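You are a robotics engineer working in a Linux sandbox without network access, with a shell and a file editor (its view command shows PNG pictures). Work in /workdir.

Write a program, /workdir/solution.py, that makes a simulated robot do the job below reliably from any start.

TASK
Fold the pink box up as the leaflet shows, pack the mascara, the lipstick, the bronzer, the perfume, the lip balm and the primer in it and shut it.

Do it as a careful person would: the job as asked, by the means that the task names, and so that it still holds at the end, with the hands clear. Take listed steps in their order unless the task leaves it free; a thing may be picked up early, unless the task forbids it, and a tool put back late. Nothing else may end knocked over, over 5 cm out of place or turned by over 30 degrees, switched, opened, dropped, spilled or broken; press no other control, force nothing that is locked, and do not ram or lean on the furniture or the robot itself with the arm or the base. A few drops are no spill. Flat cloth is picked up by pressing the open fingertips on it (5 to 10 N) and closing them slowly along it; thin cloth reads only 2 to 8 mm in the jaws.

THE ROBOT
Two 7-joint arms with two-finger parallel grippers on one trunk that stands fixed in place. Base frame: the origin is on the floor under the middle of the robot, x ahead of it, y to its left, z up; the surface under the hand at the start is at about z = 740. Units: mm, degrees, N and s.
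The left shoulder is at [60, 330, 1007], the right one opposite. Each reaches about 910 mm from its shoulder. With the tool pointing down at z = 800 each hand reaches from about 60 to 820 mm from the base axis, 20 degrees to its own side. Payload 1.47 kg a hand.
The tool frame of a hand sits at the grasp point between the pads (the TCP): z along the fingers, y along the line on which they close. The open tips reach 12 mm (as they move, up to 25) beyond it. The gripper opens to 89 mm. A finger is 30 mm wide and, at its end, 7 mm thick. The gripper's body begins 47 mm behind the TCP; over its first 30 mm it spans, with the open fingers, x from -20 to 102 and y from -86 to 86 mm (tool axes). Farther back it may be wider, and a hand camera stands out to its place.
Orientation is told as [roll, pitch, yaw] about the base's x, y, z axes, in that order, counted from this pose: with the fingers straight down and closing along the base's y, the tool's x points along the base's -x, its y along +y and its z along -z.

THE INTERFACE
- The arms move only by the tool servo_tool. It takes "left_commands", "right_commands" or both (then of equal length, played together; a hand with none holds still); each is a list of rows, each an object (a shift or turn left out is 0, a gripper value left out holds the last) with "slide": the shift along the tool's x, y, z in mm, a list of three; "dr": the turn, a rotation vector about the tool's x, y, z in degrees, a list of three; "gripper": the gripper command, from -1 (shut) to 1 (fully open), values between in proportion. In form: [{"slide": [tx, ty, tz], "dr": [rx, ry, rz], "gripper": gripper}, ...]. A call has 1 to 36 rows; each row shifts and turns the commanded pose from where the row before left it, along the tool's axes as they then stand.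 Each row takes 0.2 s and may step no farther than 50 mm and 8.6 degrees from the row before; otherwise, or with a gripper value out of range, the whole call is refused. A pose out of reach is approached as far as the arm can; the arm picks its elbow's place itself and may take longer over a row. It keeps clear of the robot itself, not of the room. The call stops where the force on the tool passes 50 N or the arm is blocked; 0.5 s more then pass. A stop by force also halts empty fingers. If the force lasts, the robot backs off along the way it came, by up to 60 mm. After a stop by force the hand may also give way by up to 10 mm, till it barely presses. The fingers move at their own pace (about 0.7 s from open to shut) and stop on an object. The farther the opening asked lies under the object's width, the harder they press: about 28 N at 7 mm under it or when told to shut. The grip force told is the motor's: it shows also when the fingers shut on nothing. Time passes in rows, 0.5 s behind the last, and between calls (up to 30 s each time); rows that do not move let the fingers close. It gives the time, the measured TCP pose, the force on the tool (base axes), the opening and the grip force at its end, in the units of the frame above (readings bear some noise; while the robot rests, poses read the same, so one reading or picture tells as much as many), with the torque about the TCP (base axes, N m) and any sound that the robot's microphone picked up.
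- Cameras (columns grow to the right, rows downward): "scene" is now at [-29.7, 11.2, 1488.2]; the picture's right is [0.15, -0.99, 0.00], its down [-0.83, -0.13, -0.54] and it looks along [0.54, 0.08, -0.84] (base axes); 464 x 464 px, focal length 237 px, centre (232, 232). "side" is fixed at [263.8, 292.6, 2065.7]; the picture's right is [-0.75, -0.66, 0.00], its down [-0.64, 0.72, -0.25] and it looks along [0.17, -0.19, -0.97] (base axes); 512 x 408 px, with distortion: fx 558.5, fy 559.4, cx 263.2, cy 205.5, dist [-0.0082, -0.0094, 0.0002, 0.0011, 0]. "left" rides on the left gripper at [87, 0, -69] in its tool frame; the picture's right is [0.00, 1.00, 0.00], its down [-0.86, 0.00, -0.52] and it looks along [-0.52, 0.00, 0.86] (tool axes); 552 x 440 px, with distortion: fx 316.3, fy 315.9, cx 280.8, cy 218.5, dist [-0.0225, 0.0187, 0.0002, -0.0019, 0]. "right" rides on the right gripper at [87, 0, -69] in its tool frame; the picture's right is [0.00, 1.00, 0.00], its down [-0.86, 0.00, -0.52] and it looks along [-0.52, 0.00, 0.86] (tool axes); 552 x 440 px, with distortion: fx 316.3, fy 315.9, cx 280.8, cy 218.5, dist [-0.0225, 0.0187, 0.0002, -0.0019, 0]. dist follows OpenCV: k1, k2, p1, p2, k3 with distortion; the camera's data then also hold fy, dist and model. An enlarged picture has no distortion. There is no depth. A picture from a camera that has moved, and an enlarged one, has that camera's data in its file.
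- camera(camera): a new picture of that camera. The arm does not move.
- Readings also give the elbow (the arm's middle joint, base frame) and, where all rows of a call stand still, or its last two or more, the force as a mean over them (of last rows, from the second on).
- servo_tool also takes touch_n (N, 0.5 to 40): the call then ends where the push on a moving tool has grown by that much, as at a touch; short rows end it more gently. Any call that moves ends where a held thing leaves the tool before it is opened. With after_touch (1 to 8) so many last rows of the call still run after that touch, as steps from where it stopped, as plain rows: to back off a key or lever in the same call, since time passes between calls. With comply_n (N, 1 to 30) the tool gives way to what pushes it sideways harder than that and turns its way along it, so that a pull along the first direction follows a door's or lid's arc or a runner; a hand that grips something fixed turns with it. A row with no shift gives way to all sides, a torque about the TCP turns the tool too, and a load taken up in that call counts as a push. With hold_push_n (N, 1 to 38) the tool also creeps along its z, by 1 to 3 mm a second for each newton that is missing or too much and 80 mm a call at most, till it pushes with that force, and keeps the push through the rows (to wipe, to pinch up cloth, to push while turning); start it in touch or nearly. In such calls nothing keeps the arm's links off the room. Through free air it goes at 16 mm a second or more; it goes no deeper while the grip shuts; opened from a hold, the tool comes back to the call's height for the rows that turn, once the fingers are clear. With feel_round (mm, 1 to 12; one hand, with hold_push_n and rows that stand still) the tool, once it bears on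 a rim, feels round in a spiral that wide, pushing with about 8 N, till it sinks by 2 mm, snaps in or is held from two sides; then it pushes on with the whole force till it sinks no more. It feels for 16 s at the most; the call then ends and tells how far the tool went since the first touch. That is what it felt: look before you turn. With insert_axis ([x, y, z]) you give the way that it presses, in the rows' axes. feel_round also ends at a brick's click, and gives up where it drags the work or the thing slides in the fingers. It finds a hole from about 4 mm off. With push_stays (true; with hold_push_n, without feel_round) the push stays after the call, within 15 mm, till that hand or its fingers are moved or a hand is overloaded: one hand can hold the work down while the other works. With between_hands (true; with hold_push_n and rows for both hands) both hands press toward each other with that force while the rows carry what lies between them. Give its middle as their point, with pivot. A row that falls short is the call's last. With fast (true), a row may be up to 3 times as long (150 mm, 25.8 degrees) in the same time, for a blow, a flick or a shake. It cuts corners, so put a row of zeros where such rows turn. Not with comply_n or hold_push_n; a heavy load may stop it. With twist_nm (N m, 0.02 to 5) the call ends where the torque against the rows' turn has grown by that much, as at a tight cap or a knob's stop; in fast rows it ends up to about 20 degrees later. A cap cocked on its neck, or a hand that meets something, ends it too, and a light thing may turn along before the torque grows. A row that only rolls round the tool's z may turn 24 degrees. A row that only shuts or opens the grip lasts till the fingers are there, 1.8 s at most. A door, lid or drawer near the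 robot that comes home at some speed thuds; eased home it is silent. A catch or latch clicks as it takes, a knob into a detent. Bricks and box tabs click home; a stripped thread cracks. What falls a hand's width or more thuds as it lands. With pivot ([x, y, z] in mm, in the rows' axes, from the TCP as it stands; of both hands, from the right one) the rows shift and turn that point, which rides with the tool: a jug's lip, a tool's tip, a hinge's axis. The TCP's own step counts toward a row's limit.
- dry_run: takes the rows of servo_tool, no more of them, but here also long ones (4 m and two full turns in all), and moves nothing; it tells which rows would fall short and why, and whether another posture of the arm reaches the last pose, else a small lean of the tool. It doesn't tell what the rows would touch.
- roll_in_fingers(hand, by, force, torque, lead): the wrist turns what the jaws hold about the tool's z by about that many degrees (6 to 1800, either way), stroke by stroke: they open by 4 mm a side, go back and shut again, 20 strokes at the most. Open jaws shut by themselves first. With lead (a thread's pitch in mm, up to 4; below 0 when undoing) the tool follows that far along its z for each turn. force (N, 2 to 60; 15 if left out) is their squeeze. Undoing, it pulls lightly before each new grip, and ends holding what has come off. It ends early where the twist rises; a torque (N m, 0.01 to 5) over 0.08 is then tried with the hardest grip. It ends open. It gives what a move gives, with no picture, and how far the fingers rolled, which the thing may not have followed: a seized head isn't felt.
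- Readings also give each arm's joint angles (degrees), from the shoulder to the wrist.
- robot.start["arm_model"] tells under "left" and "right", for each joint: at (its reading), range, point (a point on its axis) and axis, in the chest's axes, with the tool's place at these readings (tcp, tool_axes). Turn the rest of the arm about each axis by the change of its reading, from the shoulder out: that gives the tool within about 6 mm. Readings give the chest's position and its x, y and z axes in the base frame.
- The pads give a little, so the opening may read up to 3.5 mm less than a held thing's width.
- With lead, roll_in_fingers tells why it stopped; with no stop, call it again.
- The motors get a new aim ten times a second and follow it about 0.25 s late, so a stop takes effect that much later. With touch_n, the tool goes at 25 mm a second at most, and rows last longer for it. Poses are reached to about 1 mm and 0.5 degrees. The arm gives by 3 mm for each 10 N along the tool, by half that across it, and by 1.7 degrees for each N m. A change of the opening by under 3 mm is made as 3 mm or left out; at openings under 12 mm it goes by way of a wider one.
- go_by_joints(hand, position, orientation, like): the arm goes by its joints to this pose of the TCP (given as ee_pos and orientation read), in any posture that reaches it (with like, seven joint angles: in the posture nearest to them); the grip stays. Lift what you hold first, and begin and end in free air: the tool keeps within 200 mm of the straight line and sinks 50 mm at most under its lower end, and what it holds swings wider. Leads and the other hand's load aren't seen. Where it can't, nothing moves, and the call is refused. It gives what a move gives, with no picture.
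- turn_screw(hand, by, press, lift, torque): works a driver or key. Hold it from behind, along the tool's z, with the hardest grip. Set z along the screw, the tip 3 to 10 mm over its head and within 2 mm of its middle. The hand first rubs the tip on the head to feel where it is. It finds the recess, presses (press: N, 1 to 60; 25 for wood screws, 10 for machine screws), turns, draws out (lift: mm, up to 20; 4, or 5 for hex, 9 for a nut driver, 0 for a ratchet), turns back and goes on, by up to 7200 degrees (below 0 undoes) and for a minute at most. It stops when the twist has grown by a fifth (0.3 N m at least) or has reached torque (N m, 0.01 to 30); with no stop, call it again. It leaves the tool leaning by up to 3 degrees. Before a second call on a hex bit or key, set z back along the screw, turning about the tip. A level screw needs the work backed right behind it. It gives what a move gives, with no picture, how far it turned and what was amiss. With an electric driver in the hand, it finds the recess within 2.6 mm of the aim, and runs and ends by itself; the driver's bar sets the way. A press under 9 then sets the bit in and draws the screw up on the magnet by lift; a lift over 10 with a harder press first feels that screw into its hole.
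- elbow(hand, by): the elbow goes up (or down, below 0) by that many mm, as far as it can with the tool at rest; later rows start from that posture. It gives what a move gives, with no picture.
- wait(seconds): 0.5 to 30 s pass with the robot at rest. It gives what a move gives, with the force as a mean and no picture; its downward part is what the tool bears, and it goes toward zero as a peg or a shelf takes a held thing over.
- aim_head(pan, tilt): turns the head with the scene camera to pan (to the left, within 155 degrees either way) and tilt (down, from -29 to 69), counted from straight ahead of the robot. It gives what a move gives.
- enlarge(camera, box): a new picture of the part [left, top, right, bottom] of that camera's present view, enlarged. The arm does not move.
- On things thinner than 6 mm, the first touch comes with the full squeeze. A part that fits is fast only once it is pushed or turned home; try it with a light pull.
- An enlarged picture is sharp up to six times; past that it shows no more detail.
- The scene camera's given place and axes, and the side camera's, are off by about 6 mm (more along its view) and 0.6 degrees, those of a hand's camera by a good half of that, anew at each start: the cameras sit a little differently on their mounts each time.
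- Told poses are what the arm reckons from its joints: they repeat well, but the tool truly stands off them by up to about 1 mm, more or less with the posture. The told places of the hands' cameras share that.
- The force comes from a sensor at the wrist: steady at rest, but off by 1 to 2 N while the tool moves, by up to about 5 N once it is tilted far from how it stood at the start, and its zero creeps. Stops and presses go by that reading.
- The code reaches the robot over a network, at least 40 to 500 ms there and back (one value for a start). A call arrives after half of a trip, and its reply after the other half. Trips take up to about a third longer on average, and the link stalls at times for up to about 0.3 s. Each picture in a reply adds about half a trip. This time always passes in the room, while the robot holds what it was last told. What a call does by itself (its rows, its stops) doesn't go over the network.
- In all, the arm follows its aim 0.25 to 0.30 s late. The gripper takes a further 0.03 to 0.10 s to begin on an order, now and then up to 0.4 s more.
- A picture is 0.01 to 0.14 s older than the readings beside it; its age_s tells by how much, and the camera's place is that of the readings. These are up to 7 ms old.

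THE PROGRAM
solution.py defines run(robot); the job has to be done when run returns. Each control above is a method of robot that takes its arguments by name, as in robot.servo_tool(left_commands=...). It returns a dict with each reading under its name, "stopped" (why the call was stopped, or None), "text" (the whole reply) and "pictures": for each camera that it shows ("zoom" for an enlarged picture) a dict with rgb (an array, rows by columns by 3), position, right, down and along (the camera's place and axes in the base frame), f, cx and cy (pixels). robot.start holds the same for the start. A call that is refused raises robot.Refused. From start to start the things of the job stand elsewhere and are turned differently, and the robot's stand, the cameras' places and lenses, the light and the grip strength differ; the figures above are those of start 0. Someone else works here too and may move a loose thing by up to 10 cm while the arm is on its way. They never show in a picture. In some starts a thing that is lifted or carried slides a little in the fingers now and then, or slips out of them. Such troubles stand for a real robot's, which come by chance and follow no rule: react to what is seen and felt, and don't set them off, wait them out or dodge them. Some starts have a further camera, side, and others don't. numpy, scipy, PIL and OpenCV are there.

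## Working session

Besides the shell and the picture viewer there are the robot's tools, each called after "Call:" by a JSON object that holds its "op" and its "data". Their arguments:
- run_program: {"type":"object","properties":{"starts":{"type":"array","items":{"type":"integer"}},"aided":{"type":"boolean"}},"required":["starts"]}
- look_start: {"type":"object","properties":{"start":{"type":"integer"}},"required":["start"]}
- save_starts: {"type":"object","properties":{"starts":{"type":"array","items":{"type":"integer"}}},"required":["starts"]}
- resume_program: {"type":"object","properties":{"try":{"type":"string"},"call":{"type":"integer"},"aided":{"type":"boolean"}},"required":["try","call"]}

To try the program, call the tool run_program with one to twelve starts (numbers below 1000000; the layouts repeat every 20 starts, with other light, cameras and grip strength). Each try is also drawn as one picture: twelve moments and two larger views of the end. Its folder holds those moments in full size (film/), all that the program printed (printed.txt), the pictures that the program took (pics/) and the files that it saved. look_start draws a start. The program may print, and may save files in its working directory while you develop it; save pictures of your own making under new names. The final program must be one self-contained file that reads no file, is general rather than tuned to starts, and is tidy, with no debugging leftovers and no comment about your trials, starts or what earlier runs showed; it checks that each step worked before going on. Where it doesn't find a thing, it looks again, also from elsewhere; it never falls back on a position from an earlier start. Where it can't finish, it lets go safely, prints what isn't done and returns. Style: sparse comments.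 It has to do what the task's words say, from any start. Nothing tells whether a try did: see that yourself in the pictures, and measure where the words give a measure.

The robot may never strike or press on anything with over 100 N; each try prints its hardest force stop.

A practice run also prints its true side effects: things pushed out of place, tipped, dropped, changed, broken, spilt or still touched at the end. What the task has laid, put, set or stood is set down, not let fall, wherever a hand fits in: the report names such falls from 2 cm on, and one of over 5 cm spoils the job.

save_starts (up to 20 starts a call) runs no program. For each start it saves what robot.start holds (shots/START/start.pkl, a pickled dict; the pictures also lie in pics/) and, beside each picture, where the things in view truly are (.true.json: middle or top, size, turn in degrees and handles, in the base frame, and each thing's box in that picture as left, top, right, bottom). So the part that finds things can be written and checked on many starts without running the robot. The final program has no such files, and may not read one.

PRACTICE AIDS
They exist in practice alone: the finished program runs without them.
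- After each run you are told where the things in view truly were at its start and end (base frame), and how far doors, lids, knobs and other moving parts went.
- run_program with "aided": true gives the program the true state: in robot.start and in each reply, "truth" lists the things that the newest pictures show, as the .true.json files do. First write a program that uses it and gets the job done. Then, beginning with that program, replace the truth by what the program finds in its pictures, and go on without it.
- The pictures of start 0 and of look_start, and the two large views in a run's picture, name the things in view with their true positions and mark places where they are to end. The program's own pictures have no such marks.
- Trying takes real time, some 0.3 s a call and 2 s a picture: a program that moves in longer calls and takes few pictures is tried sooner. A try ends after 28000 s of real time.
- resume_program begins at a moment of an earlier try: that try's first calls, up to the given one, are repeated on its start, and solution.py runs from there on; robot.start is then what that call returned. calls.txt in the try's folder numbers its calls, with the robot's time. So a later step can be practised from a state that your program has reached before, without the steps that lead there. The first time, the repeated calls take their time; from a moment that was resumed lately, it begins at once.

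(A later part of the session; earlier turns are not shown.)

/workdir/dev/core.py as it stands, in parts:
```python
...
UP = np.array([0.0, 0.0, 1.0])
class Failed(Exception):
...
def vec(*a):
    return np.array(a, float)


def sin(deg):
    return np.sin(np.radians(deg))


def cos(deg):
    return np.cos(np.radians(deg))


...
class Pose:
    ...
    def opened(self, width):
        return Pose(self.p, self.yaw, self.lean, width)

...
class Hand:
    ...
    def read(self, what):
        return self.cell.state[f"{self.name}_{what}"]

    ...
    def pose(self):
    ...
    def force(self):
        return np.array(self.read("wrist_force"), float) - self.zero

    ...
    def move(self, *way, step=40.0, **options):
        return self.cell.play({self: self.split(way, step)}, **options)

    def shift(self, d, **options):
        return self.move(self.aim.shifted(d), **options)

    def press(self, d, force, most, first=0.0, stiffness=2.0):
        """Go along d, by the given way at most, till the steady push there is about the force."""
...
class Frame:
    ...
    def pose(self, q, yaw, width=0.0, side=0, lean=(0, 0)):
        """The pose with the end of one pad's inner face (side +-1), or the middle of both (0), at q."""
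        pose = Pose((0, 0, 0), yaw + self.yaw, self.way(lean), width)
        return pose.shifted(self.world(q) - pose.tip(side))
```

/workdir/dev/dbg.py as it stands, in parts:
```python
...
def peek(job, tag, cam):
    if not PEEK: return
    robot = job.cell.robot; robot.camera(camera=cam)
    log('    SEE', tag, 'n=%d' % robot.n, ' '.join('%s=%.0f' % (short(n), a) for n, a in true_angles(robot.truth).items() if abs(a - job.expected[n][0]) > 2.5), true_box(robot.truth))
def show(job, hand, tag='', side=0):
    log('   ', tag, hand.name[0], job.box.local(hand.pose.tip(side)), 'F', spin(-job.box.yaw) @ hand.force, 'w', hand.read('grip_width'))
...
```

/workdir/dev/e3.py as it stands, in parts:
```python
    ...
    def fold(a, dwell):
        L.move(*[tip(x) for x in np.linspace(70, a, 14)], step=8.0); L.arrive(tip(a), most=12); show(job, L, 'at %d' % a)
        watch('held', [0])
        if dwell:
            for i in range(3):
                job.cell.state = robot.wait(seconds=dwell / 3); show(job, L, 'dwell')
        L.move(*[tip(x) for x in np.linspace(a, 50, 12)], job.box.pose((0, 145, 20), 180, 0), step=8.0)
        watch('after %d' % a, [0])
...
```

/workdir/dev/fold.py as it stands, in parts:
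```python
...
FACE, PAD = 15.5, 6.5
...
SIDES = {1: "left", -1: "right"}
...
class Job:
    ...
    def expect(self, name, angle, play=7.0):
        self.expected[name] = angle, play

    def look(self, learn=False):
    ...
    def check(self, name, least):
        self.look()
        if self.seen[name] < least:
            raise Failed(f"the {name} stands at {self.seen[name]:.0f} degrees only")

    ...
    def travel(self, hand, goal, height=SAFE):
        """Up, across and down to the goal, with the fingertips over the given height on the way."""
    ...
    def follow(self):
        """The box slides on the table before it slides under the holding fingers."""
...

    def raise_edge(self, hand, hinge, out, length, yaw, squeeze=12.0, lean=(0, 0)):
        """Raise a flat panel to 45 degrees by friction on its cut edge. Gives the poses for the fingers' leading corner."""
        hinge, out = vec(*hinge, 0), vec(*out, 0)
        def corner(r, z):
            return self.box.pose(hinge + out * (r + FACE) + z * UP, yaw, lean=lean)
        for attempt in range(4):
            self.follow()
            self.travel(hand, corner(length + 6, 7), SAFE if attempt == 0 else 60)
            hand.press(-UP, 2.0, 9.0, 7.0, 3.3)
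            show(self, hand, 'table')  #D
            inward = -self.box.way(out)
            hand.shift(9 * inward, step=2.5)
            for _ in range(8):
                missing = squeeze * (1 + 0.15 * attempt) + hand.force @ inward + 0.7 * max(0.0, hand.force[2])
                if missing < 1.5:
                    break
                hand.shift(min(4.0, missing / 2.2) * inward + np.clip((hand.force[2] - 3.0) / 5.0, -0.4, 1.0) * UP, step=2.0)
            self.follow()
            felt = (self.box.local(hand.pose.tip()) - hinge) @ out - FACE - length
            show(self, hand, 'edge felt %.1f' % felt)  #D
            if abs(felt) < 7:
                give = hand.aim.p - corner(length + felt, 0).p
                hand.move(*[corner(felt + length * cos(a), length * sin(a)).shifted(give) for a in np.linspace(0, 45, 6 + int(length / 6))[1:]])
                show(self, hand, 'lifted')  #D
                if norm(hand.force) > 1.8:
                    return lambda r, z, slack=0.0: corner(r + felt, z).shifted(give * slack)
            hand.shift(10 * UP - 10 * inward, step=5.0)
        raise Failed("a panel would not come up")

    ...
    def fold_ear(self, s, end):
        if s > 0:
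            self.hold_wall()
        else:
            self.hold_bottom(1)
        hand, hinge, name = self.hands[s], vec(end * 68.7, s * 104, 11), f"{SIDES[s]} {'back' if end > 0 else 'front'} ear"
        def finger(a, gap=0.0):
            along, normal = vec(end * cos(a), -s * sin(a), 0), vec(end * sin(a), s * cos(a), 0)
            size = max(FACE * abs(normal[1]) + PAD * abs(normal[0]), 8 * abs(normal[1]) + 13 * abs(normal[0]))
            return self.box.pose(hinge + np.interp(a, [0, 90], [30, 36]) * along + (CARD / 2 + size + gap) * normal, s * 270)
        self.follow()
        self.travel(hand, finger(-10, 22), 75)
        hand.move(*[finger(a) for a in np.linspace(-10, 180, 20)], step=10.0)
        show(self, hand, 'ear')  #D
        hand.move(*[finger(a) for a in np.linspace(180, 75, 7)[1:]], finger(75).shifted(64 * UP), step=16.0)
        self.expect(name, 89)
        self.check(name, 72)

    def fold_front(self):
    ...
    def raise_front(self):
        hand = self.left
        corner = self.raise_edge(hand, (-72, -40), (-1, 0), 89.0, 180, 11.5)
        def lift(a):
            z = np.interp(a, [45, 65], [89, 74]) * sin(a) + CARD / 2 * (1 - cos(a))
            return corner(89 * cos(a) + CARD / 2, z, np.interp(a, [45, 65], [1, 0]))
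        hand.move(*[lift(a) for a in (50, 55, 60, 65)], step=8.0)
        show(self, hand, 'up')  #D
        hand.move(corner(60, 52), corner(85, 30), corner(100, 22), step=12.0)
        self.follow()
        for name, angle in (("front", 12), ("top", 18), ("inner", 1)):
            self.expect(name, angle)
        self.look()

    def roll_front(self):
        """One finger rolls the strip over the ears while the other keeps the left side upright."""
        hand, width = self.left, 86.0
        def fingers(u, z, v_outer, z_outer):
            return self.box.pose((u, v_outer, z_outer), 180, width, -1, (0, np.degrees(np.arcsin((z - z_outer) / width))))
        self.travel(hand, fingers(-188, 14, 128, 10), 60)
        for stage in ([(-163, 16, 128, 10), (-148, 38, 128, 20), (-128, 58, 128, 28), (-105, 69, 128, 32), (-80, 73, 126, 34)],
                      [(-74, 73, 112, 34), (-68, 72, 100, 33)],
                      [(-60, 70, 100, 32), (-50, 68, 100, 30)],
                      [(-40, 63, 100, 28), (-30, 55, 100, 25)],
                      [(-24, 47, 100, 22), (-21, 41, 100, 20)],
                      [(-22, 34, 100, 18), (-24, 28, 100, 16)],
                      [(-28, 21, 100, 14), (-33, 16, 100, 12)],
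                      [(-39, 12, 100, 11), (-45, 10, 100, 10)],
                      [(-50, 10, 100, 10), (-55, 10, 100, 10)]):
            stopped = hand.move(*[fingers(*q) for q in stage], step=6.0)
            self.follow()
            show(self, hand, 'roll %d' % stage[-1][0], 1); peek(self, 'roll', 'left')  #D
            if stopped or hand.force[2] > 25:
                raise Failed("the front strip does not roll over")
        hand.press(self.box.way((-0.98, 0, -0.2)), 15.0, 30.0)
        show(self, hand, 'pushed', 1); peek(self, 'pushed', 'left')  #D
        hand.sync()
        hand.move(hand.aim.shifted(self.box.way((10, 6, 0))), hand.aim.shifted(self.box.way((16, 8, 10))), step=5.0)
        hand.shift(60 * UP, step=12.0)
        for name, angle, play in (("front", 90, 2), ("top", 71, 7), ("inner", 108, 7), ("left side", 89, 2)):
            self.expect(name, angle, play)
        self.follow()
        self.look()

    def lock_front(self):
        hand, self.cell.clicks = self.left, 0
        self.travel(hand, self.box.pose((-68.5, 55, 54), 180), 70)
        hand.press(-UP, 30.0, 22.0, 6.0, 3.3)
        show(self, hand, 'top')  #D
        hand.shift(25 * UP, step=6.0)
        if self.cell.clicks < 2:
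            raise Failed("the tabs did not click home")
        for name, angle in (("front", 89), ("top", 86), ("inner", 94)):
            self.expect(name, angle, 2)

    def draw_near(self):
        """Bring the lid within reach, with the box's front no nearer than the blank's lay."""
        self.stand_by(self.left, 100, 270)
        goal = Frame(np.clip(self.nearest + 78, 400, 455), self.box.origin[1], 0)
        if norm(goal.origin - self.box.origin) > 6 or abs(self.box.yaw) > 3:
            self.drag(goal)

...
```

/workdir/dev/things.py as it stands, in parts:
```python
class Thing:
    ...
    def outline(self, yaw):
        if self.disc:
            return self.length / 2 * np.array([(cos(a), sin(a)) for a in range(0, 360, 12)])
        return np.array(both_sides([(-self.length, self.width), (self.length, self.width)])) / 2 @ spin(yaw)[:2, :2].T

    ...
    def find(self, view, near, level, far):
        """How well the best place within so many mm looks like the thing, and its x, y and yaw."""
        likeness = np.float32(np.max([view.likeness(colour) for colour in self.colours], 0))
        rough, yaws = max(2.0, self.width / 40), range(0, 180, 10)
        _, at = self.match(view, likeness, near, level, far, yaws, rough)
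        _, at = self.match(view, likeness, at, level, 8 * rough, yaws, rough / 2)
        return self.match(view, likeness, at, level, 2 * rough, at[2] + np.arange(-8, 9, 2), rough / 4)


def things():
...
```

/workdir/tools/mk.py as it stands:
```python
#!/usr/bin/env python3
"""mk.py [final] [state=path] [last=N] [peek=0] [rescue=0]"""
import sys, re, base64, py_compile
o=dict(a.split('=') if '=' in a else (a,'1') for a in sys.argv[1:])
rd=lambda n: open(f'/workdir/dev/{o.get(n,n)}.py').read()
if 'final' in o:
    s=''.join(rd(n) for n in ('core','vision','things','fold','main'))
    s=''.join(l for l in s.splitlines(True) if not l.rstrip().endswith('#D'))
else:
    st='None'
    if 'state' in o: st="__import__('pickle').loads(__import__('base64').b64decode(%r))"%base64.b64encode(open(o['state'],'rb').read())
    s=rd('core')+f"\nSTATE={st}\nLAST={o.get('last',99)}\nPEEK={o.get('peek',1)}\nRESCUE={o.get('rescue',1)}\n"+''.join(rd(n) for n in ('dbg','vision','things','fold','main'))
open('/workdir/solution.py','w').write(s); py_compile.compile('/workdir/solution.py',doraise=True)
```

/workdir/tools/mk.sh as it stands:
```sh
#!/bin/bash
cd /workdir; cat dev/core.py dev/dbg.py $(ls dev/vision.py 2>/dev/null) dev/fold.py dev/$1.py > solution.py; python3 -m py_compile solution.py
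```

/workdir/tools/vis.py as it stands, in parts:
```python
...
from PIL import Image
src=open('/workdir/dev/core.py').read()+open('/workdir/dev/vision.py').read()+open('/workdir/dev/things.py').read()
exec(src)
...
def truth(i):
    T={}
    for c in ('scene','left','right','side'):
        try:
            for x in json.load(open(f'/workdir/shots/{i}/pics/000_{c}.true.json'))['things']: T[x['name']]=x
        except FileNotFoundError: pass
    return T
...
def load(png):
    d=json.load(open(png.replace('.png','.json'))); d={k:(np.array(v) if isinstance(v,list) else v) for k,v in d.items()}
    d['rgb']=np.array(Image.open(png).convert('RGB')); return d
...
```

```bash
cd /workdir && for s in 0 3 12 19; do echo == $s; sed -n '/STEP 7/,$p' runs/060_start$s/log.txt | cut -c1-200; done
```

```text
== 0
STEP 7 a left ear n=96 t=162
    ear l [-32.8  86.4  12.2] F [-2.3 -2.4  2.3] w 0.0
  LOOK n=103 [454.3 258.2  -0.6] moved [-0.1 -0.1 -0.2] err [-1.7  0.2 -0.3] sd [0.6 0.5 0.1] L1458 stray [0, 0, 0] Lside=58/56 Lbear=85/?
STEP 8 the front wall n=103 t=176
    table l [-181.7  -39.6   -0.3] F [0.3 0.  1.9] w 0.0
    edge felt 2.0 l [-178.5  -38.7   -0.4] F [-13.9   0.1   5.1] w 0.0
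    lifted l [-145.1  -40.9   63.5] F [-0.2 -0.2 -0.3] w 0.0
    table l [-183.9  -39.4   -0.4] F [-1.1  1.7  6.3] w 0.0
   # stopped in row 4 (left hand): the force on the tool passed its limit at 54 N (the readings are from after the stop); the commanded
    edge felt 1.4 l [-177.9  -38.     0.1] F [-14.    1.    3.8] w 0.0
    lifted l [-145.   -39.2   64.4] F [-3.4  1.1  0.2] w 0.0
    up l [-129.4  -39.8   67.8] F [-3.7  1.3  0.8] w 0.0
  LOOK n=131 [456.2 258.7  -0.9] moved [-0.4 -0.3 -0.1] err [-1.8  0.7 -0.2] sd [0.9 0.5 0.1] L882 stray [0, 0, 0] top=23/29 inner=6/1
    roll -80 l [-84.3  47.8  73.2] F [-2.3  0.4  1.3] w 86.4
    SEE roll n=135 inner=7 top=53 Lside=56 front=62 [462.  258.   -2.2]
    roll -68 l [-75.7  30.6  73.7] F [-7.9  7.7  7.1] w 87.6
    SEE roll n=137 inner=8 top=55 front=66 Lside=87 [470. 252.  -4.]
    roll -50 l [-58.3  35.6  71. ] F [-13.9  16.6  11.6] w 88.8
    SEE roll n=139 inner=9 top=62 front=67 Lside=85 [484.  245.   -8.7]
    roll -30 l [-34.   38.6  61.7] F [-17.5  25.3  20.7] w 90.5
    SEE roll n=141 Rside=92 inner=10 top=79 front=67 Lside=81 [498. 236. -15.]
   # stopped in row 4 (left hand): the force on the tool passed its limit at 54 N (the readings are from after the stop); the commanded
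    roll -21 l [-30.1  38.5  59.1] F [-1.3  0.5  2.1] w 88.1
    SEE roll n=143 Lfear=97 Lside=80 inner=8 top=79 front=75 [487.  235.   -6.9]
FAILED the front strip does not roll over
  LOOK BAD n=146 [488.7 237.1  -5.4] moved [ 8.6  1.  -0. ] err [ 7.7  2.1 -1. ] sd [1.6 0.6 0.3] L390 stray [0, 0, 0] front=12/77 top=18/80 inner=1/10 Lside=84/81 Lfear=89/101 Rfear=92/89
== 3
STEP 7 a left ear n=105 t=189
    ear l [-32.1  86.1  11.5] F [-1.5 -2.4  0.8] w 0.0
  LOOK n=112 [456.4 224.5   0.7] moved [ 0.2  0.8 -0.2] err [-1.6 -0.5  0. ] sd [0.6 0.5 0.1] L1338 stray [0, 0, 0] Lside=58/56
STEP 8 the front wall n=112 t=204
    table l [-181.2  -40.7   -0.1] F [-0.3  1.6  5.5] w 0.0
    edge felt 2.5 l [-179.   -40.2    0.1] F [-15.9  -0.3   7.8] w 0.0
    lifted l [-145.5  -41.9   63.1] F [-0.3 -0.1  0.1] w 0.0
    table l [-182.8  -40.    -0.1] F [-0.7  1.7  5.1] w 0.0
    edge felt 2.1 l [-178.6  -38.7   -0.1] F [-15.9  -1.5   5.9] w 0.0
    lifted l [-145.9  -39.6   63.4] F [-4.6  1.9  1.5] w 0.0
    up l [-130.3  -39.7   69.1] F [-4.3  0.8  3.9] w 0.0
  LOOK n=135 [462.9 224.5  -0.5] moved [-0.  -0.1 -0.2] err [-2.1 -0.5  0.2] sd [0.7 0.5 0.1] L858 stray [0, 0, 0] Lside=59/? Lbear=85/? Rside=92/89
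    roll -80 l [-78.9  49.8  72.7] F [-2.  -0.2  0.4] w 85.5
    SEE roll n=139 Lside=56 inner=6 top=30 front=80 [464.  225.   -0.4]
    roll -68 l [-68.4  24.6  72.3] F [-2.9  5.   0.9] w 86.8
    SEE roll n=141 inner=4 top=29 front=90 Lside=90 [464.  225.   -0.4]
    roll -50 l [-53.4  24.3  68.4] F [-6.5  4.8  1.8] w 87.1
    SEE roll n=143 Lfear=94 inner=10 top=44 Lside=90 front=91 Rfear=94 [466.  225.   -1.1]
   # stopped in row 4 (left hand): the held thing left the tool; the commanded pose is now the measured one
    roll -30 l [-30.6  20.5  56.4] F [-1.6  3.   4.5] w 86.8
    SEE roll n=146 Lside=92 inner=12 top=66 front=90 [466.  224.   -1.1]
    roll -21 l [-21.9  17.   43.1] F [-3.9  2.9  7.5] w 87.9
    SEE roll n=148 Lside=92 inner=29 top=70 front=90 [466.  224.   -1.1]
    roll -24 l [-21.3  15.   32. ] F [1.1 3.5 9.2] w 88.4
    SEE roll n=150 Lside=92 inner=47 top=72 front=90 [466.  224.   -1.1]
    roll -33 l [-27.3  15.   19.7] F [4.  3.7 6.5] w 87.9
    SEE roll n=152 Lside=92 inner=69 top=73 front=89 [465.  224.   -0.4]
    roll -45 l [-37.4  15.5  12.6] F [5.9 2.2 3.5] w 87.1
    SEE roll n=154 Lside=92 inner=84 front=88 top=78 [461.  223.    1.1]
   # stopped in row 3 (left hand): the held thing left the tool; the commanded pose is now the measured one
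    roll -55 l [-44.5  16.   12.2] F [10.7  2.3  0.3] w 86.1
    SEE roll n=157 Lside=91 inner=92 front=89 top=77 [453.  223.    3.6]
    pushed l [-54.2  14.7  11.7] F [14.   0.6  5.3] w 87.1
    SEE pushed n=168 Lside=91 inner=101 front=89 top=72 [447.  224.    5.8]
   # stopped in row 3 (left hand): the held thing left the tool; the commanded pose is now the measured one
  LOOK BAD n=174 [444.9 229.9   2.6] moved [-6.8  4.1  0.8] err [-7.1  3.9 -0.3] sd [0.7 0.6 0.3] L882 stray [12, 625, 172] front=96/51 top=73/44 inner=108/59 Lside=83/73 Lfear=90/84
    came down l [-67.5  54.4  59.8] F [-0.  -0.2  0.3] w 0.0
FAILED the left hand came down on something
  LOOK BAD n=179 [446.6 230.2   0.9] moved [-5.4  4.2 -2. ] err [-6.4  4.2 -1.2] sd [0.8 0.7 0.2] L564 stray [2, 618, 7] front=92/51 top=71/44 inner=108/61 Lside=85/73 Lfear=92/86
== 12
STEP 7 a left ear n=117 t=226
    ear l [-32.2  86.9  11.8] F [-1.4 -2.7  1.1] w 0.0
  LOOK n=125 [453.7 225.4   0.1] moved [ 0.3  0.8 -0.4] err [-1.3  0.4  0.1] sd [0.6 0.5 0.1] L1290 stray [0, 0, 0] Lside=58/57
STEP 8 the front wall n=125 t=242
    table l [-181.1  -40.5   -2.1] F [0.  0.1 0.1] w 0.0
    edge felt 1.5 l [-178.   -39.1   -5.8] F [-10.7   0.9   0.5] w 0.0
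    lifted l [-147.5  -40.6   59.1] F [-3.9  0.7  0.7] w 0.0
    up l [-128.2  -40.1   67.8] F [-3.4 -0.4  1.1] w 0.0
  LOOK n=138 [455.5 225.4  -0.4] moved [-1.2 -0.2 -0. ] err [-2.5  0.4 -0. ] sd [0.7 0.5 0.1] L846 stray [0, 0, 0] front=19/19 top=14/9 inner=-2/1 Lside=59/? Lbear=85/? Rside=92/89
    roll -80 l [-80.7  49.2  74.2] F [-1.8  0.7 -0.4] w 85.8
    SEE roll n=142 inner=5 top=15 Lside=57 front=85 [459.  225.   -0.7]
    roll -68 l [-73.6  25.9  72.8] F [-10.3   5.8   5.2] w 87.0
    SEE roll n=144 inner=4 top=14 front=90 Lside=88 [464.  224.   -2.9]
    roll -50 l [-57.6  30.5  70.9] F [-13.9   8.8   9.9] w 89.3
    SEE roll n=146 Lfear=92 top=21 inner=8 front=91 Rfear=92 Lside=87 [477. 220.  -8.]
    roll -30 l [-33.1  32.   60.9] F [-14.3  13.2  19.8] w 89.6
    SEE roll n=148 Lfear=97 top=47 inner=11 front=91 Rfear=96 Lside=86 [491.  214.  -14.3]
    roll -21 l [-21.4  28.9  47.9] F [-16.7  17.4  22.9] w 89.9
    SEE roll n=150 Lfear=98 top=72 front=91 inner=12 Rfear=97 Lside=86 [497.  211.  -17.4]
    roll -24 l [-20.6  27.9  44.5] F [-11.6  24.7  30.9] w 90.2
    SEE roll n=152 Lfear=99 top=86 front=91 inner=4 Rfear=100 Lside=89 [497.  211.  -17.4]
FAILED the front strip does not roll over
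  LOOK BAD n=155 [467.8 218.4  -7.1] moved [ 0.3  5.5 -4.3] err [-29.2   7.4  10.2] sd [2.5 0.8 0.4] L186 stray [21, 0, 2332] front=12/91 top=18/88 Lside=82/89 Lfear=89/99 Rfear=94/100
== 19
STEP 7 a left ear n=109 t=192
    ear l [-32.   86.   11.8] F [-1.3 -2.2  1.8] w 0.0
  LOOK n=116 [454.2 223.9   1.2] moved [ 0.   0.6 -0.2] err [-0.8 -1.1  0.1] sd [0.6 0.5 0.1] L1494 stray [0, 0, 0] Lside=60/59
STEP 8 the front wall n=116 t=206
    table l [-181.4  -40.2   -0.2] F [-0.6 -0.1  2.2] w 0.0
    edge felt 2.7 l [-179.2  -39.3   -0.2] F [-13.7  -0.4   5.1] w 0.0
    lifted l [-145.9  -41.    64.3] F [-0.2 -0.1 -0.2] w 0.0
    table l [-182.7  -39.5   -0.2] F [-2.5  0.5  5.8] w 0.0
    edge felt 2.6 l [-179.1  -39.3    0.1] F [-16.1  -1.6   5.9] w 0.0
    lifted l [-146.3  -40.1   63.9] F [-4.   1.2  0.9] w 0.0
    up l [-130.1  -40.3   67.9] F [-3.7 -1.7  3.3] w 0.0
  LOOK n=139 [460.9 224.5  -0.2] moved [-0.5 -0.  -0.4] err [-2.1 -0.5 -0.2] sd [0.7 0.5 0.1] L858 stray [0, 0, 0] Lside=60/? Lbear=85/?
    roll -80 l [-78.9  49.5  74.3] F [-2.  -0.5  0.1] w 86.3
    SEE roll n=143 inner=6 Lside=59 top=34 front=78 [462. 225.   0.]
    roll -68 l [-67.6  25.2  73. ] F [-1.9  3.2  0. ] w 86.3
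    SEE roll n=145 inner=4 top=30 front=90 Lside=91 [462.  225.    0.4]
    roll -50 l [-52.9  24.4  69. ] F [-7.8  6.6  1.6] w 87.2
    SEE roll n=147 Lfear=97 inner=9 top=44 Lside=90 front=91 Rfear=96 [463. 224.   0.]
   # stopped in row 4 (left hand): the held thing left the tool; the commanded pose is now the measured one
    roll -30 l [-31.1  20.7  55.6] F [-4.5  4.2  4. ] w 87.2
    SEE roll n=150 Lfear=97 Lside=92 inner=13 top=65 front=91 Rfear=93 [464.  224.   -0.4]
    roll -21 l [-22.3  17.1  43.4] F [-6.3  4.7  8. ] w 88.4
    SEE roll n=152 Lfear=97 Lside=92 inner=29 top=69 front=90 [464.  224.   -0.7]
    roll -24 l [-21.3  15.9  31.8] F [-0.7  3.5  9.8] w 88.4
    SEE roll n=154 Lside=92 inner=48 top=71 front=90 [464.  224.   -0.7]
    roll -33 l [-26.8  15.7  19.7] F [3.5 3.8 7.6] w 88.0
    SEE roll n=156 Lside=92 inner=69 top=73 front=89 [462.  224.    0.4]
    roll -45 l [-36.3  16.3  12.8] F [6.4 4.  4.2] w 87.2
    SEE roll n=158 Lside=92 inner=81 front=88 top=78 [457.  223.    2.2]
    roll -55 l [-44.   16.9  11.9] F [ 9.9  2.9 -0.1] w 85.6
    SEE roll n=160 Lside=92 inner=90 front=89 top=78 [452. 222.   4.]
    pushed l [-55.7  15.1  11.8] F [13.1  0.7  7.2] w 87.2
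    SEE pushed n=173 Lside=92 inner=104 front=89 top=70 [444.  223.    6.6]
   # stopped in row 4 (left hand): the held thing left the tool; the commanded pose is now the measured one
  LOOK BAD n=179 [444.5 227.4   2.5] moved [-5.5  1.5  0.4] err [-5.5  1.4 -0.8] sd [0.8 0.6 0.2] L780 stray [18, 767, 0] front=95/51 top=72/43 inner=108/60 Lside=80/73 Lfear=88/84 Rfear=84/89
    came down l [-67.3  54.9  60.2] F [0.3 0.4 0.5] w 0.0
FAILED the left hand came down on something
  LOOK BAD n=184 [445.7 227.9   1.8] moved [-4.3  1.9 -1.5] err [-5.3  1.9 -1.1] sd [0.7 0.6 0.2] L612 stray [12, 1008, 0] front=95/51 top=72/43 inner=108/62 Lside=83/73 Lfear=90/86 Rfear=84/89
```

```bash
cd /workdir && python3 -c "
import json
for x in json.load(open('shots/0/pics/000_side.true.json'))['things']: print({k:v for k,v in x.items() if k not in ('box',)})
" | cut -c1-330; grep -n "def straighten" -A14 -r dev_old dev/e*.py | head -40
```

```text
{'name': 'pink box', 'centre': [430.0, 180.0, 741.0], 'size': [203.0, 143.0, 3.0], 'yaw': -91.0, 'tilt': 0, 'foot_top_z': [740.0, 743.0]}
{'name': 'mascara', 'centre': [505.0, -78.0, 757.0], 'size': [96.0, 19.0, 19.0], 'yaw': -105.0, 'tilt': 0, 'foot_top_z': [748.0, 767.0]}
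{'name': 'pink box inside', 'top': [431.0, 180.0, 743.0], 'size': [176.0, 106.0], 'yaw': -91.0}
{'name': 'lipstick', 'centre': [582.0, -86.0, 758.0], 'size': [72.0, 20.0, 20.0], 'yaw': -105.0, 'tilt': 0, 'foot_top_z': [748.0, 768.0]}
{'name': 'bronzer', 'centre': [425.0, -30.0, 757.0], 'size': [48.0, 48.0, 18.0], 'yaw': -105.0, 'tilt': 0, 'foot_top_z': [748.0, 766.0]}
{'name': 'perfume', 'centre': [558.0, -177.0, 761.0], 'size': [42.0, 34.0, 26.0], 'yaw': -105.0, 'tilt': 0, 'foot_top_z': [748.0, 774.0]}
{'name': 'lip balm', 'centre': [460.0, -163.0, 758.0], 'size': [36.0, 36.0, 20.0], 'yaw': -105.0, 'tilt': 0, 'foot_top_z': [748.0, 768.0]}
{'name': 'primer', 'centre': [398.0, -122.0, 760.0], 'size': [34.0, 34.0, 24.0], 'yaw': -105.0, 'tilt': 0, 'foot_top_z': [748.0, 772.0]}
{'name': 'pink box right side', 'centre': [428.0, 57.0, 741.0], 'moves': 'turns', 'axis': [-1.0, 0.01, 0.0], 'pivot': [429.0, 79.0, 741.0], 'now': 0.0, 'shut_open': [90.0, 0.0]}
{'name': 'pink box back wall', 'centre': [523.0, 179.0, 741.0], 'moves': 'turns', 'axis': [-0.01, -1.0, 0.0], 'pivot': [501.0, 179.0, 741.0], 'now': -0.0, 'shut_open': [90.0, 0.0]}
{'name': 'pink box right back ear', 'centre': [521.0, 56.0, 741.0], 'handles': [[539.0, 60.0, 741.0]], 'moves': 'turns', 'axis': [-0.01, -1.0, 0.0], 'pivot': [497.0, 56.0, 741.0], 'now': 0.0, 'shut_open': [90.0, 0.0]}
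{'name': 'pink box front wall', 'centre': [336.0, 181.0, 741.0], 'moves': 'turns', 'axis': [0.01, 1.0, 0.0], 'pivot': [358.0, 181.0, 741.0], 'now': -0.0, 'shut_open': [90.0, 0.0]}
{'name': 'pink box right front ear', 'centre': [333.0, 58.0, 741.0], 'handles': [[312.0, 62.0, 741.0]], 'moves': 'turns', 'axis': [0.01, 1.0, 0.0], 'pivot': [360.0, 57.0, 741.0], 'now': 0.0, 'shut_open': [90.0, 0.0]}
{'name': 'pink box wall top', 'centre': [311.0, 181.0, 741.0], 'moves': 'turns', 'axis': [0.01, 1.0, 0.0], 'pivot': [315.0, 181.0, 741.0], 'now': -0.0, 'shut_open': [90.0, 0.0]}
{'name': 'small work board', 'centre': [486.0, -104.0, 744.0], 'size': [200.0, 250.0, 8.0], 'yaw': -105.0, 'tilt': 0, 'foot_top_z': [740.0, 748.0]}
{'name': 'pink box inner wall', 'centre': [287.0, 181.0, 741.0], 'handles': [[274.0, 182.0, 741.0]], 'moves': 'turns', 'axis': [0.01, 1.0, 0.0], 'pivot': [308.0, 181.0, 741.0], 'now': -0.0, 'shut_open': [90.0, 0.0]}
dev_old/fold.py:167:    def straighten(self, hand):
dev_old/fold.py-168-        s = hand.sign
dev_old/fold.py-169-        self.travel(hand, self.box.pose((0, s * 150, 22), s * 270), 75)
dev_old/fold.py-170-        hand.move(self.box.pose((0, s * 117.5, 22), s * 270), step=8.0)
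dev_old/fold.py-171-        hand.move(self.box.pose((0, s * 140, 22), s * 270), step=8.0)
dev_old/fold.py-172-
dev_old/fold.py-173-    def raise_front(self):
dev_old/fold.py-174-        hand = self.left
dev_old/fold.py-175-        corner = self.raise_edge(hand, (-72, -40), (-1, 0), 89.0, 180, 10.0)
dev_old/fold.py-176-        def lift(a):
dev_old/fold.py-177-            z = np.interp(a, [45, 65], [89, 74]) * sin(a) + CARD / 2 * (1 - cos(a))
dev_old/fold.py-178-            return corner(89 * cos(a) + CARD / 2, z, slack=np.interp(a, [45, 65], [1, 0]))
dev_old/fold.py-179-        hand.move(*[lift(a) for a in (50, 55, 60, 65)], step=8.0)
dev_old/fold.py-180-        show(self, hand, 'up'); peek(self, 'up', cam='left')
dev_old/fold.py-181-        hand.move(corner(60, 52), corner(85, 30), corner(100, 22), step=12.0)
```

```bash
cd /workdir && grep -l "side" runs/0[0-4]*/log.txt 2>/dev/null | head -30; ls dev_old; grep -rn "crease(" dev/e*.py dev_old | cut -c1-200 | head
```

```text
runs/006_start0/log.txt
runs/007_start0/log.txt
runs/008_start0/log.txt
runs/009_start0/log.txt
runs/010_start0/log.txt
runs/011_start0/log.txt
runs/012_start0/log.txt
runs/014_start0/log.txt
runs/015_start0/log.txt
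runs/016_start0/log.txt
runs/017_start0/log.txt
runs/018_start0/log.txt
runs/019_start0/log.txt
runs/020_start0/log.txt
runs/023_start0/log.txt
runs/024_start0/log.txt
runs/025_start0/log.txt
runs/026_start0/log.txt
runs/027_start0/log.txt
runs/028_start0/log.txt
runs/029_start0/log.txt
runs/030_start0/log.txt
runs/031_start0/log.txt
runs/032_start12/log.txt
runs/032_start19/log.txt
runs/032_start4/log.txt
runs/033_start0/log.txt
runs/034_start0/log.txt
runs/035_start0/log.txt
runs/036_start0/log.txt
core.py
dbg.py
e1.py
e10.py
e11.py
e12.py
e13.py
e14.py
e15.py
e2.py
e3.py
e4.py
e5.py
e6.py
e7.py
e8.py
e9.py
fold.py
fold_old.txt
lib0.py
things.py
vision.py
dev/e12.py:15:    job.crease(L, (247, 30), (1, 0), 33, 180, 95, lean=job.lean(L, 300, 30) + (0, 10))
dev/e13.py:15:    job.crease(L, (247, 5), (1, 0), 33, 180, 95, squeeze=19, lean=job.lean(L, 300, 5))
dev/e4.py:9:    job.crease(L, (0, 101), (0, 1), 43.0, 270, 150)
dev/e4.py:12:    job.crease(R, (0, -101), (0, -1), 43.0, -270, 150)
dev_old/e4.py:9:    job.crease(L, (0, 101), (0, 1), 43.0, 270, 150)
dev_old/e4.py:12:    job.crease(R, (0, -101), (0, -1), 43.0, -270, 150)
dev_old/e13.py:15:    job.crease(L, (247, 5), (1, 0), 33, 180, 95, squeeze=19, lean=job.lean(L, 300, 5))
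dev_old/e12.py:15:    job.crease(L, (247, 30), (1, 0), 33, 180, 95, lean=job.lean(L, 300, 30) + (0, 10))
dev_old/fold.py:138:    def crease(self, hand, hinge, out, length, yaw, angle, squeeze=12.0, lean=(0, 0)):
```

```bash
cd /workdir && for r in 006 007 008 009 010 011 012; do echo == $r; grep -i "side" runs/${r}_start0/log.txt | cut -c1-170 | awk 'NR%3==0' | tail -9; done; sed -n '/STEP 2/,/STEP 8/p' runs/060_start3/log.txt | cut -c1-190
```

```text
== 006
10 SEE bwall=0 fwall=0 Lbear=0 Lfear=0 Lside=0 Rbear=0 Rside=0 walltop=-0 [([432.0, 184.0, 741.0], -91.0, 0)]
50 SEE bwall=0 fwall=0 Lbear=0 Lfear=0 Lside=0 Rbear=0 Rside=0 walltop=-0 [([432.0, 184.0, 741.0], -91.0, 0)]
== 007
released SEE bwall=0 fwall=0 Lbear=0 Lfear=0 Lside=-0 Rbear=0 Rfear=0 Rside=0 [([431.0, 179.0, 741.0], -90.0, 0)]
== 008
up SEE bwall=0 fwall=0 Lbear=0 Lfear=0 Lside=9.2 Rbear=0 Rfear=0 Rside=0 [([432.0, 182.0, 741.0], -91.0, 0)]
up SEE bwall=0 fwall=0 Lbear=0 Lfear=0 Lside=9.5 Rbear=0 Rfear=-0 Rside=0 [([432.0, 183.0, 741.0], -90.0, 0)]
up SEE bwall=0 fwall=0 Lbear=0 Lfear=0 Lside=10.4 Rbear=0 Rfear=-0 Rside=0 [([432.0, 183.0, 741.0], -90.0, 0)]
== 009
45 SEE bwall=0 fwall=0 Lfear=0 Lside=0 Rbear=0 Rfear=0 Rside=0 walltop=-0 [([431.0, 182.0, 741.0], -90.0, 0)]
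released SEE bwall=0 fwall=0 Lfear=0 Lside=0 Rbear=0 Rfear=0 Rside=0 walltop=-0 [([431.0, 182.0, 741.0], -90.0, 0)]
97 SEE bwall=0 fwall=0 Lfear=0 Lside=0 Rbear=0 Rfear=0 Rside=0 walltop=-0 [([431.0, 183.0, 741.0], -90.0, 0)]
released SEE bwall=0 fwall=0 Lfear=0 Lside=0 Rbear=0 Rfear=0 Rside=0 walltop=-0 [([431.0, 183.0, 741.0], -90.0, 0)]
10 s SEE bwall=0 fwall=0 Lfear=0 Lside=0 Rbear=0 Rfear=0 Rside=0 walltop=-0 [([431.0, 183.0, 741.0], -90.0, 0)]
== 010
45 SEE bwall=0 fwall=0 Lbear=0 Lfear=0 Lside=1.4 Rbear=0 Rfear=0 Rside=0 [([431.0, 182.0, 741.0], -90.0, 0)]
released SEE bwall=0 fwall=0 Lbear=0 Lfear=0 Lside=1.4 Rbear=0 Rfear=0 Rside=0 [([431.0, 182.0, 741.0], -90.0, 0)]
97 SEE bwall=0 fwall=0 Lbear=0 Lfear=0 Lside=1.4 Rbear=0 Rfear=0 Rside=0 [([432.0, 183.0, 741.0], -90.0, 0)]
released SEE bwall=0 fwall=0 Lbear=0 Lfear=0 Lside=1.4 Rbear=0 Rfear=0 Rside=0 [([432.0, 183.0, 741.0], -90.0, 0)]
10 s SEE bwall=0 fwall=0 Lbear=0 Lfear=-0 Lside=1.4 Rbear=0 Rfear=-0 Rside=0 [([432.0, 183.0, 741.0], -90.0, 0)]
== 011
45 SEE bwall=0 fwall=0 Lbear=0 Lfear=0 Lside=0.2 Rbear=0 Rfear=0 Rside=0 [([431.0, 182.0, 741.0], -90.0, 0)]
released SEE bwall=0 fwall=0 Lbear=0 Lfear=0 Lside=0.2 Rbear=0 Rfear=0 Rside=0 [([431.0, 182.0, 741.0], -90.0, 0)]
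97 SEE bwall=0 fwall=0 Lbear=0 Lfear=0 Lside=0.2 Rbear=0 Rfear=0 Rside=0 [([431.0, 183.0, 741.0], -90.0, 0)]
released SEE bwall=0 fwall=0 Lbear=0 Lfear=0 Lside=0.2 Rbear=0 Rfear=0 Rside=0 [([432.0, 183.0, 741.0], -90.0, 0)]
10 s SEE bwall=0 fwall=0 Lbear=0 Lfear=0 Lside=0.2 Rbear=0 Rfear=-0 Rside=0 [([432.0, 183.0, 741.0], -90.0, 0)]
== 012
30 SEE bwall=0 fwall=0 Lbear=0 Lfear=0 Lside=30.7 Rbear=0 Rfear=0 Rside=0 [([432.0, 181.0, 741.0], -91.0, 0)]
118 SEE bwall=0 fwall=0 Lbear=0 Lfear=0 Lside=36.8 Rbear=0 Rfear=0 Rside=0 [([432.0, 181.0, 741.0], -91.0, 0)]
released SEE bwall=0 fwall=0 Lbear=0 Lfear=0 Lside=21.9 Rbear=0 Rfear=0 Rside=0 [([432.0, 181.0, 741.0], -91.0, 0)]
93 SEE bwall=0 fwall=0 Lbear=0 Lfear=0 Lside=61 Rbear=0 Rfear=0 Rside=0.1 [([432.0, 181.0, 741.0], -91.0, 0)]
released SEE bwall=0 fwall=0 Lbear=0 Lfear=0 Lside=53 Rbear=0 Rfear=0 Rside=0.2 [([432.0, 182.0, 741.0], -91.0, 0)]
STEP 2 the left side n=18 t=30
  LOOK n=27 [459.4 224.8   0.3] moved [0.7 0.3 0.2] err [-0.6 -0.2  0.3] sd [0.6 0.5 0.2] L1938 stray [0, 0, 0] 
    hold r [  0.7 -70.2   2.3] F [-6.3 -6.5 29.6] w 0.0
    table l [  0.4 164.9  -0.2] F [-0.3  0.   2.3] w 0.0
    edge felt -0.2 l [  0.5 159.3  -0.1] F [ 1.3 12.8  1.5] w 0.0
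    lifted l [  0.4 138.6  29.3] F [-0.  -0.4 -0.2] w 0.0
    table l [  0.2 165.2  -0.2] F [-0.4  0.4  4.1] w 0.0
    edge felt -0.9 l [ -0.5 158.6  -0.2] F [ 0.  16.4  3.8] w 0.0
    lifted l [ -0.4 140.4  30.2] F [1.  7.1 2.8] w 0.0
    over l [ 0.1 91.4 22.7] F [-1.1 11.8  5.4] w 0.0
  LOOK n=49 [460.6 225.2   0.4] moved [ 0.1 -0.5  0.1] err [-0.4 -0.8  0.4] sd [0.6 0.5 0.2] L1488 stray [0, 0, 0] 
STEP 3 the right side n=49 t=87
  LOOK n=61 [456.8 220.6   0.3] moved [-4.4 -4.5 -0.1] err [-2.2 -1.4  0.3] sd [0.6 0.5 0.1] L2160 stray [0, 0, 0] 
    hold l [ 4.1 74.7  2.3] F [-4.6  1.6 29.3] w 0.0
    table r [   0.8 -165.4   -0.3] F [ 0.1 -0.4  1.8] w 0.0
    edge felt -1.9 r [   0.1 -157.6   -0.1] F [ -3.2 -15.1   6.4] w 0.0
    lifted r [   1.7 -142.7   32.1] F [ -2.5 -13.5   8.1] w 0.0
    over r [  0.3 -90.7  20.8] F [ -3.2 -12.3   6.4] w 0.0
  LOOK n=74 [458.3 222.1   0.7] moved [1.3 1.3 0.5] err [-1.7 -1.9  0. ] sd [0.6 0.6 0.2] L1488 stray [0, 0, 0] 
STEP 4 a right ear n=74 t=129
    ear r [-32.4 -85.   12.7] F [-2.   2.2  1.5] w 0.0
  LOOK n=81 [458.7 221.6   0.6] moved [ 0.4 -0.5 -0.1] err [-1.3 -1.4 -0.1] sd [0.5 0.5 0.2] L1254 stray [0, 0, 0] Rside=58/56
STEP 5 a right ear n=81 t=143
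    ear r [ 32.9 -85.6  13. ] F [2.1 2.3 0.9] w 0.0
  LOOK n=88 [459.1 221.3   0.5] moved [ 0.4 -0.3 -0.1] err [-0.9 -1.7  0.1] sd [0.6 0.6 0.1] L1644 stray [0, 0, 0] Rside=58/56 Rbear=87/90
STEP 6 a left ear n=88 t=157
    pinched r [  10.5 -101.7   11.5] F [-1.  -1.7  4. ] w 2.9
  LOOK n=98 [456.3 223.3   0.7] moved [-2.9  1.6  0.1] err [-1.7 -0.7 -0. ] sd [0.6 0.5 0.1] L1824 stray [0, 0, 0] 
    hold r [  14.4 -101.2   11.6] F [-2.6 -3.7 27.9] w 2.9
    ear l [34.6 85.9 11.5] F [ 1.6 -2.4  1. ] w 0.0
  LOOK n=105 [456.1 223.7   1. ] moved [-0.1  0.4  0.3] err [-1.9 -0.3 -0.1] sd [0.7 0.5 0.1] L1578 stray [0, 0, 0] Lside=58/56
STEP 7 a left ear n=105 t=189
    ear l [-32.1  86.1  11.5] F [-1.5 -2.4  0.8] w 0.0
  LOOK n=112 [456.4 224.5   0.7] moved [ 0.2  0.8 -0.2] err [-1.6 -0.5  0. ] sd [0.6 0.5 0.1] L1338 stray [0, 0, 0] Lside=58/56
STEP 8 the front wall n=112 t=204
```

```bash
cd /workdir && python3 - <<'EOF'
import re
s=open('dev/things.py').read()
s=s.replace("rough, yaws = max(2.0, self.width / 40), range(0, 180, 10)","rough, yaws = max(2.0, self.width / 40), range(0, 180, 10 if self.length < 150 else 4)")
open('dev/things.py','w').write(s)
s=open('dev/fold.py').read()
s=s.replace("def raise_edge(self, hand, hinge, out, length, yaw, squeeze=12.0, lean=(0, 0)):","def raise_edge(self, hand, hinge, out, length, yaw, squeeze, lean=(0, 0)):")
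s=s.replace("angle, squeeze=12.0, lean=(0, 0)):","angle, squeeze=14.0, lean=(0, 0)):")
s=s.replace("np.linspace(0, 45, 6 + int(length / 6))[1:]","np.linspace(0, 45, 5 + int(length / 15))[1:]")
s=s.replace("89.0, 180, 11.5)","89.0, 180, 13.5)")
s=s.replace("""        self.expect(name, 89)
        self.check(name, 72)""","""        self.expect(name, 89)
        self.expect(f"{SIDES[s]} side", 58)
        self.check(name, 72)""")
a=s.index("    def roll_front(self):"); b=s.index("    def draw_near(self):")
s=s[:a]+'''    def roll_front(self):
        """One finger rolls the strip over the ears while the other keeps the left side upright."""
        hand, width, skew = self.left, 86.0, 25.0
        def fingers(u, z, v_outer, z_outer):
            lean = np.degrees(np.arcsin((z - z_outer) / width))
            outer = (u + width * cos(lean) * sin(skew), v_outer + FACE * sin(skew), z_outer)
            return self.box.pose(outer, 180 - skew, width, -1, lean * vec(sin(skew), cos(skew)))
        self.travel(hand, fingers(-190, 14, 140, 10), 60)
        for stage in ([(-163, 16, 140, 10), (-148, 38, 140, 18), (-128, 58, 138, 26), (-108, 68, 134, 30)],
                      [(-98, 70, 120, 31), (-88, 72, 108, 32), (-78, 73, 101, 32)],
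                      [(-68, 72, 100, 32), (-60, 70, 100, 32), (-50, 68, 100, 30)],
                      [(-40, 63, 100, 28), (-30, 55, 100, 25)],
                      [(-24, 47, 100, 22), (-21, 41, 100, 20)],
                      [(-22, 34, 100, 18), (-24, 28, 100, 16)],
                      [(-28, 21, 100, 14), (-33, 16, 100, 12)],
                      [(-39, 12, 100, 11), (-44, 10, 100, 10)]):
            stopped = hand.move(*[fingers(*q) for q in stage], step=6.0)
            self.follow()
            show(self, hand, 'roll %d' % stage[-1][0], 1); peek(self, 'roll', 'left')  #D
            if stopped or hand.force[2] > 25:
                raise Failed("the front strip does not roll over")

    def lock_front(self):
        """Turn the jaws across the doubled wall, squeeze it and press its tabs into the slots."""
        hand, self.cell.clicks = self.left, 0
        def inside(a, width=86.0):
            return self.box.pose((-59 + FACE * cos(a), 38 + FACE * sin(a), 10), 180 + a, width, 1)
        hand.move(inside(-25), *[inside(a) for a in range(-17, 91, 8)], step=6.0)
        self.follow()
        show(self, hand, 'turned', 1); peek(self, 'turned', 'left')  #D
        hand.move(*[inside(90, width) for width in (74, 62, 50, 38, 26, 26)], *[self.box.pose((-68.3, 53.5, 10), 270)] * 4)
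        show(self, hand, 'squeezed'); peek(self, 'squeezed', 'left')  #D
        hand.shift(-4 * UP, step=2.0)
        show(self, hand, 'down'); peek(self, 'down', 'left')  #D
        hand.move(*[hand.aim.opened(30)] * 3)
        hand.shift(50 * UP, step=12.0)
        peek(self, 'open', 'left')  #D
        for name, angle, play in (("front", 90, 2), ("top", 71, 7), ("inner", 108, 7), ("left side", 89, 2)):
            self.expect(name, angle, play)
        self.follow()
        self.look()
        if self.cell.clicks < 2:
            self.travel(hand, self.box.pose((-68.5, 55, 54), 270), 70)
            hand.press(-UP, 30.0, 22.0, 6.0, 3.3)
            show(self, hand, 'top'); peek(self, 'top', 'left')  #D
            hand.shift(25 * UP, step=6.0)
        if self.cell.clicks < 2:
            raise Failed("the tabs did not click home")
        for name, angle in (("front", 89), ("top", 86), ("inner", 94)):
            self.expect(name, angle, 2)

'''+s[b:]
open('dev/fold.py','w').write(s)
EOF
python3 tools/mk.py state=runs/060_start3/state08.pkl last=8 && python3 - <<'EOF'
exec(open('/workdir/tools/vis.py').read())
board,_=things()
for i in range(20):
    w=truth(i)['small work board']; o=np.array(w['centre'][:2])+board.outline(w['yaw']+90)
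    print(i, round(o[:,1].max()+185), end=' | ')
EOF
```

```text
0 210 | 1 194 | 2 141 | Traceback (most recent call last):
  File "<stdin>", line 4, in <module>
KeyError: 'small work board'
```

Call:
{"op": "resume_program", "data": {"try": "060_start3", "call": 112, "aided": true}}

```text
start 3: the program ran to its end; ended at 288 s after 64 calls; force stops 0; side effects: sample box is still touched; sample box inner is still touched; sample box right side is still touched; picture: runs/062_start3/film.png
truly, at the start (base frame, mm): pink box middle [484.0, 175.0, 741.0], turned -80.0 degrees; mascara middle [471.0, -51.0, 757.0], turned -84.0 degrees; pink box inside top [485.0, 175.0, 743.0], turned -80.0 degrees; lipstick middle [546.0, -32.0, 758.0], turned -84.0 degrees; bronzer middle [379.0, -34.0, 757.0], turned -84.0 degrees; perfume middle [555.0, -125.0, 761.0], turned -84.0 degrees; lip balm middle [458.0, -147.0, 758.0], turned -84.0 degrees; primer middle [386.0, -130.0, 760.0], turned -84.0 degrees; pink box front wall middle [392.0, 159.0, 741.0], turned to -0.0 degrees (shut 90.0, open 0.0); pink box wall top middle [367.0, 155.0, 741.0], turned to -0.0 degrees (shut 90.0, open 0.0); pink box inner wall middle [343.0, 151.0, 741.0], turned to 0.0 degrees (shut 90.0, open 0.0); pink box right front ear middle [410.0, 38.0, 741.0], turned to -0.0 degrees (shut 90.0, open 0.0); pink box right side middle [504.0, 53.0, 741.0], turned to 0.0 degrees (shut 90.0, open 0.0); pink box left front ear middle [369.0, 280.0, 741.0], turned to -0.0 degrees (shut 90.0, open 0.0); pink box back wall middle [576.0, 190.0, 741.0], turned to -0.0 degrees (shut 90.0, open 0.0); pink box left side middle [463.0, 296.0, 741.0], turned to 0.0 degrees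 (shut 90.0, open 0.0)
truly, at the end (base frame, mm): pink box middle [457.0, 224.0, 741.0], turned -89.0 degrees; mascara middle [471.0, -51.0, 757.0], turned -84.0 degrees; pink box inside top [459.0, 224.0, 743.0], turned -89.0 degrees; lipstick middle [546.0, -32.0, 758.0], turned -84.0 degrees; bronzer middle [379.0, -34.0, 757.0], turned -84.0 degrees; perfume middle [555.0, -125.0, 761.0], turned -84.0 degrees; lip balm middle [458.0, -147.0, 758.0], turned -84.0 degrees; primer middle [386.0, -130.0, 760.0], turned -84.0 degrees; pink box right side middle [460.0, 123.0, 763.0], turned to 89.3 degrees (shut 90.0, open 0.0); pink box left front ear middle [385.0, 304.0, 769.0], turned to 84.9 degrees (shut 90.0, open 0.0); pink box right back ear middle [528.0, 149.0, 763.0], turned to 89.6 degrees (shut 90.0, open 0.0); pink box inner wall middle [381.0, 222.0, 791.0], turned to 48.1 degrees (shut 90.0, open 0.0); pink box wall top middle [361.0, 222.0, 779.0], turned to 55.8 degrees (shut 90.0, open 0.0); pink box right front ear middle [391.0, 148.0, 763.0], turned to 89.4 degrees (shut 90.0, open 0.0); pink box front wall middle [372.0, 222.0, 759.0], turned to 52.4 degrees (shut 90.0, open 0.0); pink box left side middle [454.0, 332.0, 762.0], turned to 74.8 degrees (shut 90.0, open 0.0)
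truly, parts that move: pink box front wall turns from 90 (shut) to 0 (open) degrees: -0 at the start, -0 to 90.6 on the way, 52.4 at the end; pink box wall top turns from 90 (shut) to 0 (open) degrees: -0 at the start, -0 to 98.3 on the way, 55.8 at the end; pink box inner wall turns from 90 (shut) to 0 (open) degrees: 0 at the start, -1.4 to 79.7 on the way, 48.1 at the end; pink box right front ear turns from 90 (shut) to 0 (open) degrees: -0 at the start, -0 to 90.1 on the way, 89.4 at the end; pink box right side turns from 90 (shut) to 0 (open) degrees: 0 at the start, 0 to 90 on the way, 89.3 at the end; pink box left front ear turns from 90 (shut) to 0 (open) degrees: -0 at the start, -0 to 90.2 on the way, 84.9 at the end; pink box back wall turns from 90 (shut) to 0 (open) degrees: -0 at the start, -0 to -0 on the way, 0 at the end; pink box left side turns from 90 (shut) to 0 (open) degrees: 0 at the start, 0 to 92.1 on the way, 74.8 at the end
Not done, as the left hand came down on something: the front wall, drawing the box near, the left wing, the right wing, the flap, the back wall, finding the things, packing the mascara, packing the lipstick, packing the bronzer, packing the perfume, packing the lip balm, packing the primer, shutting the lid.
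```

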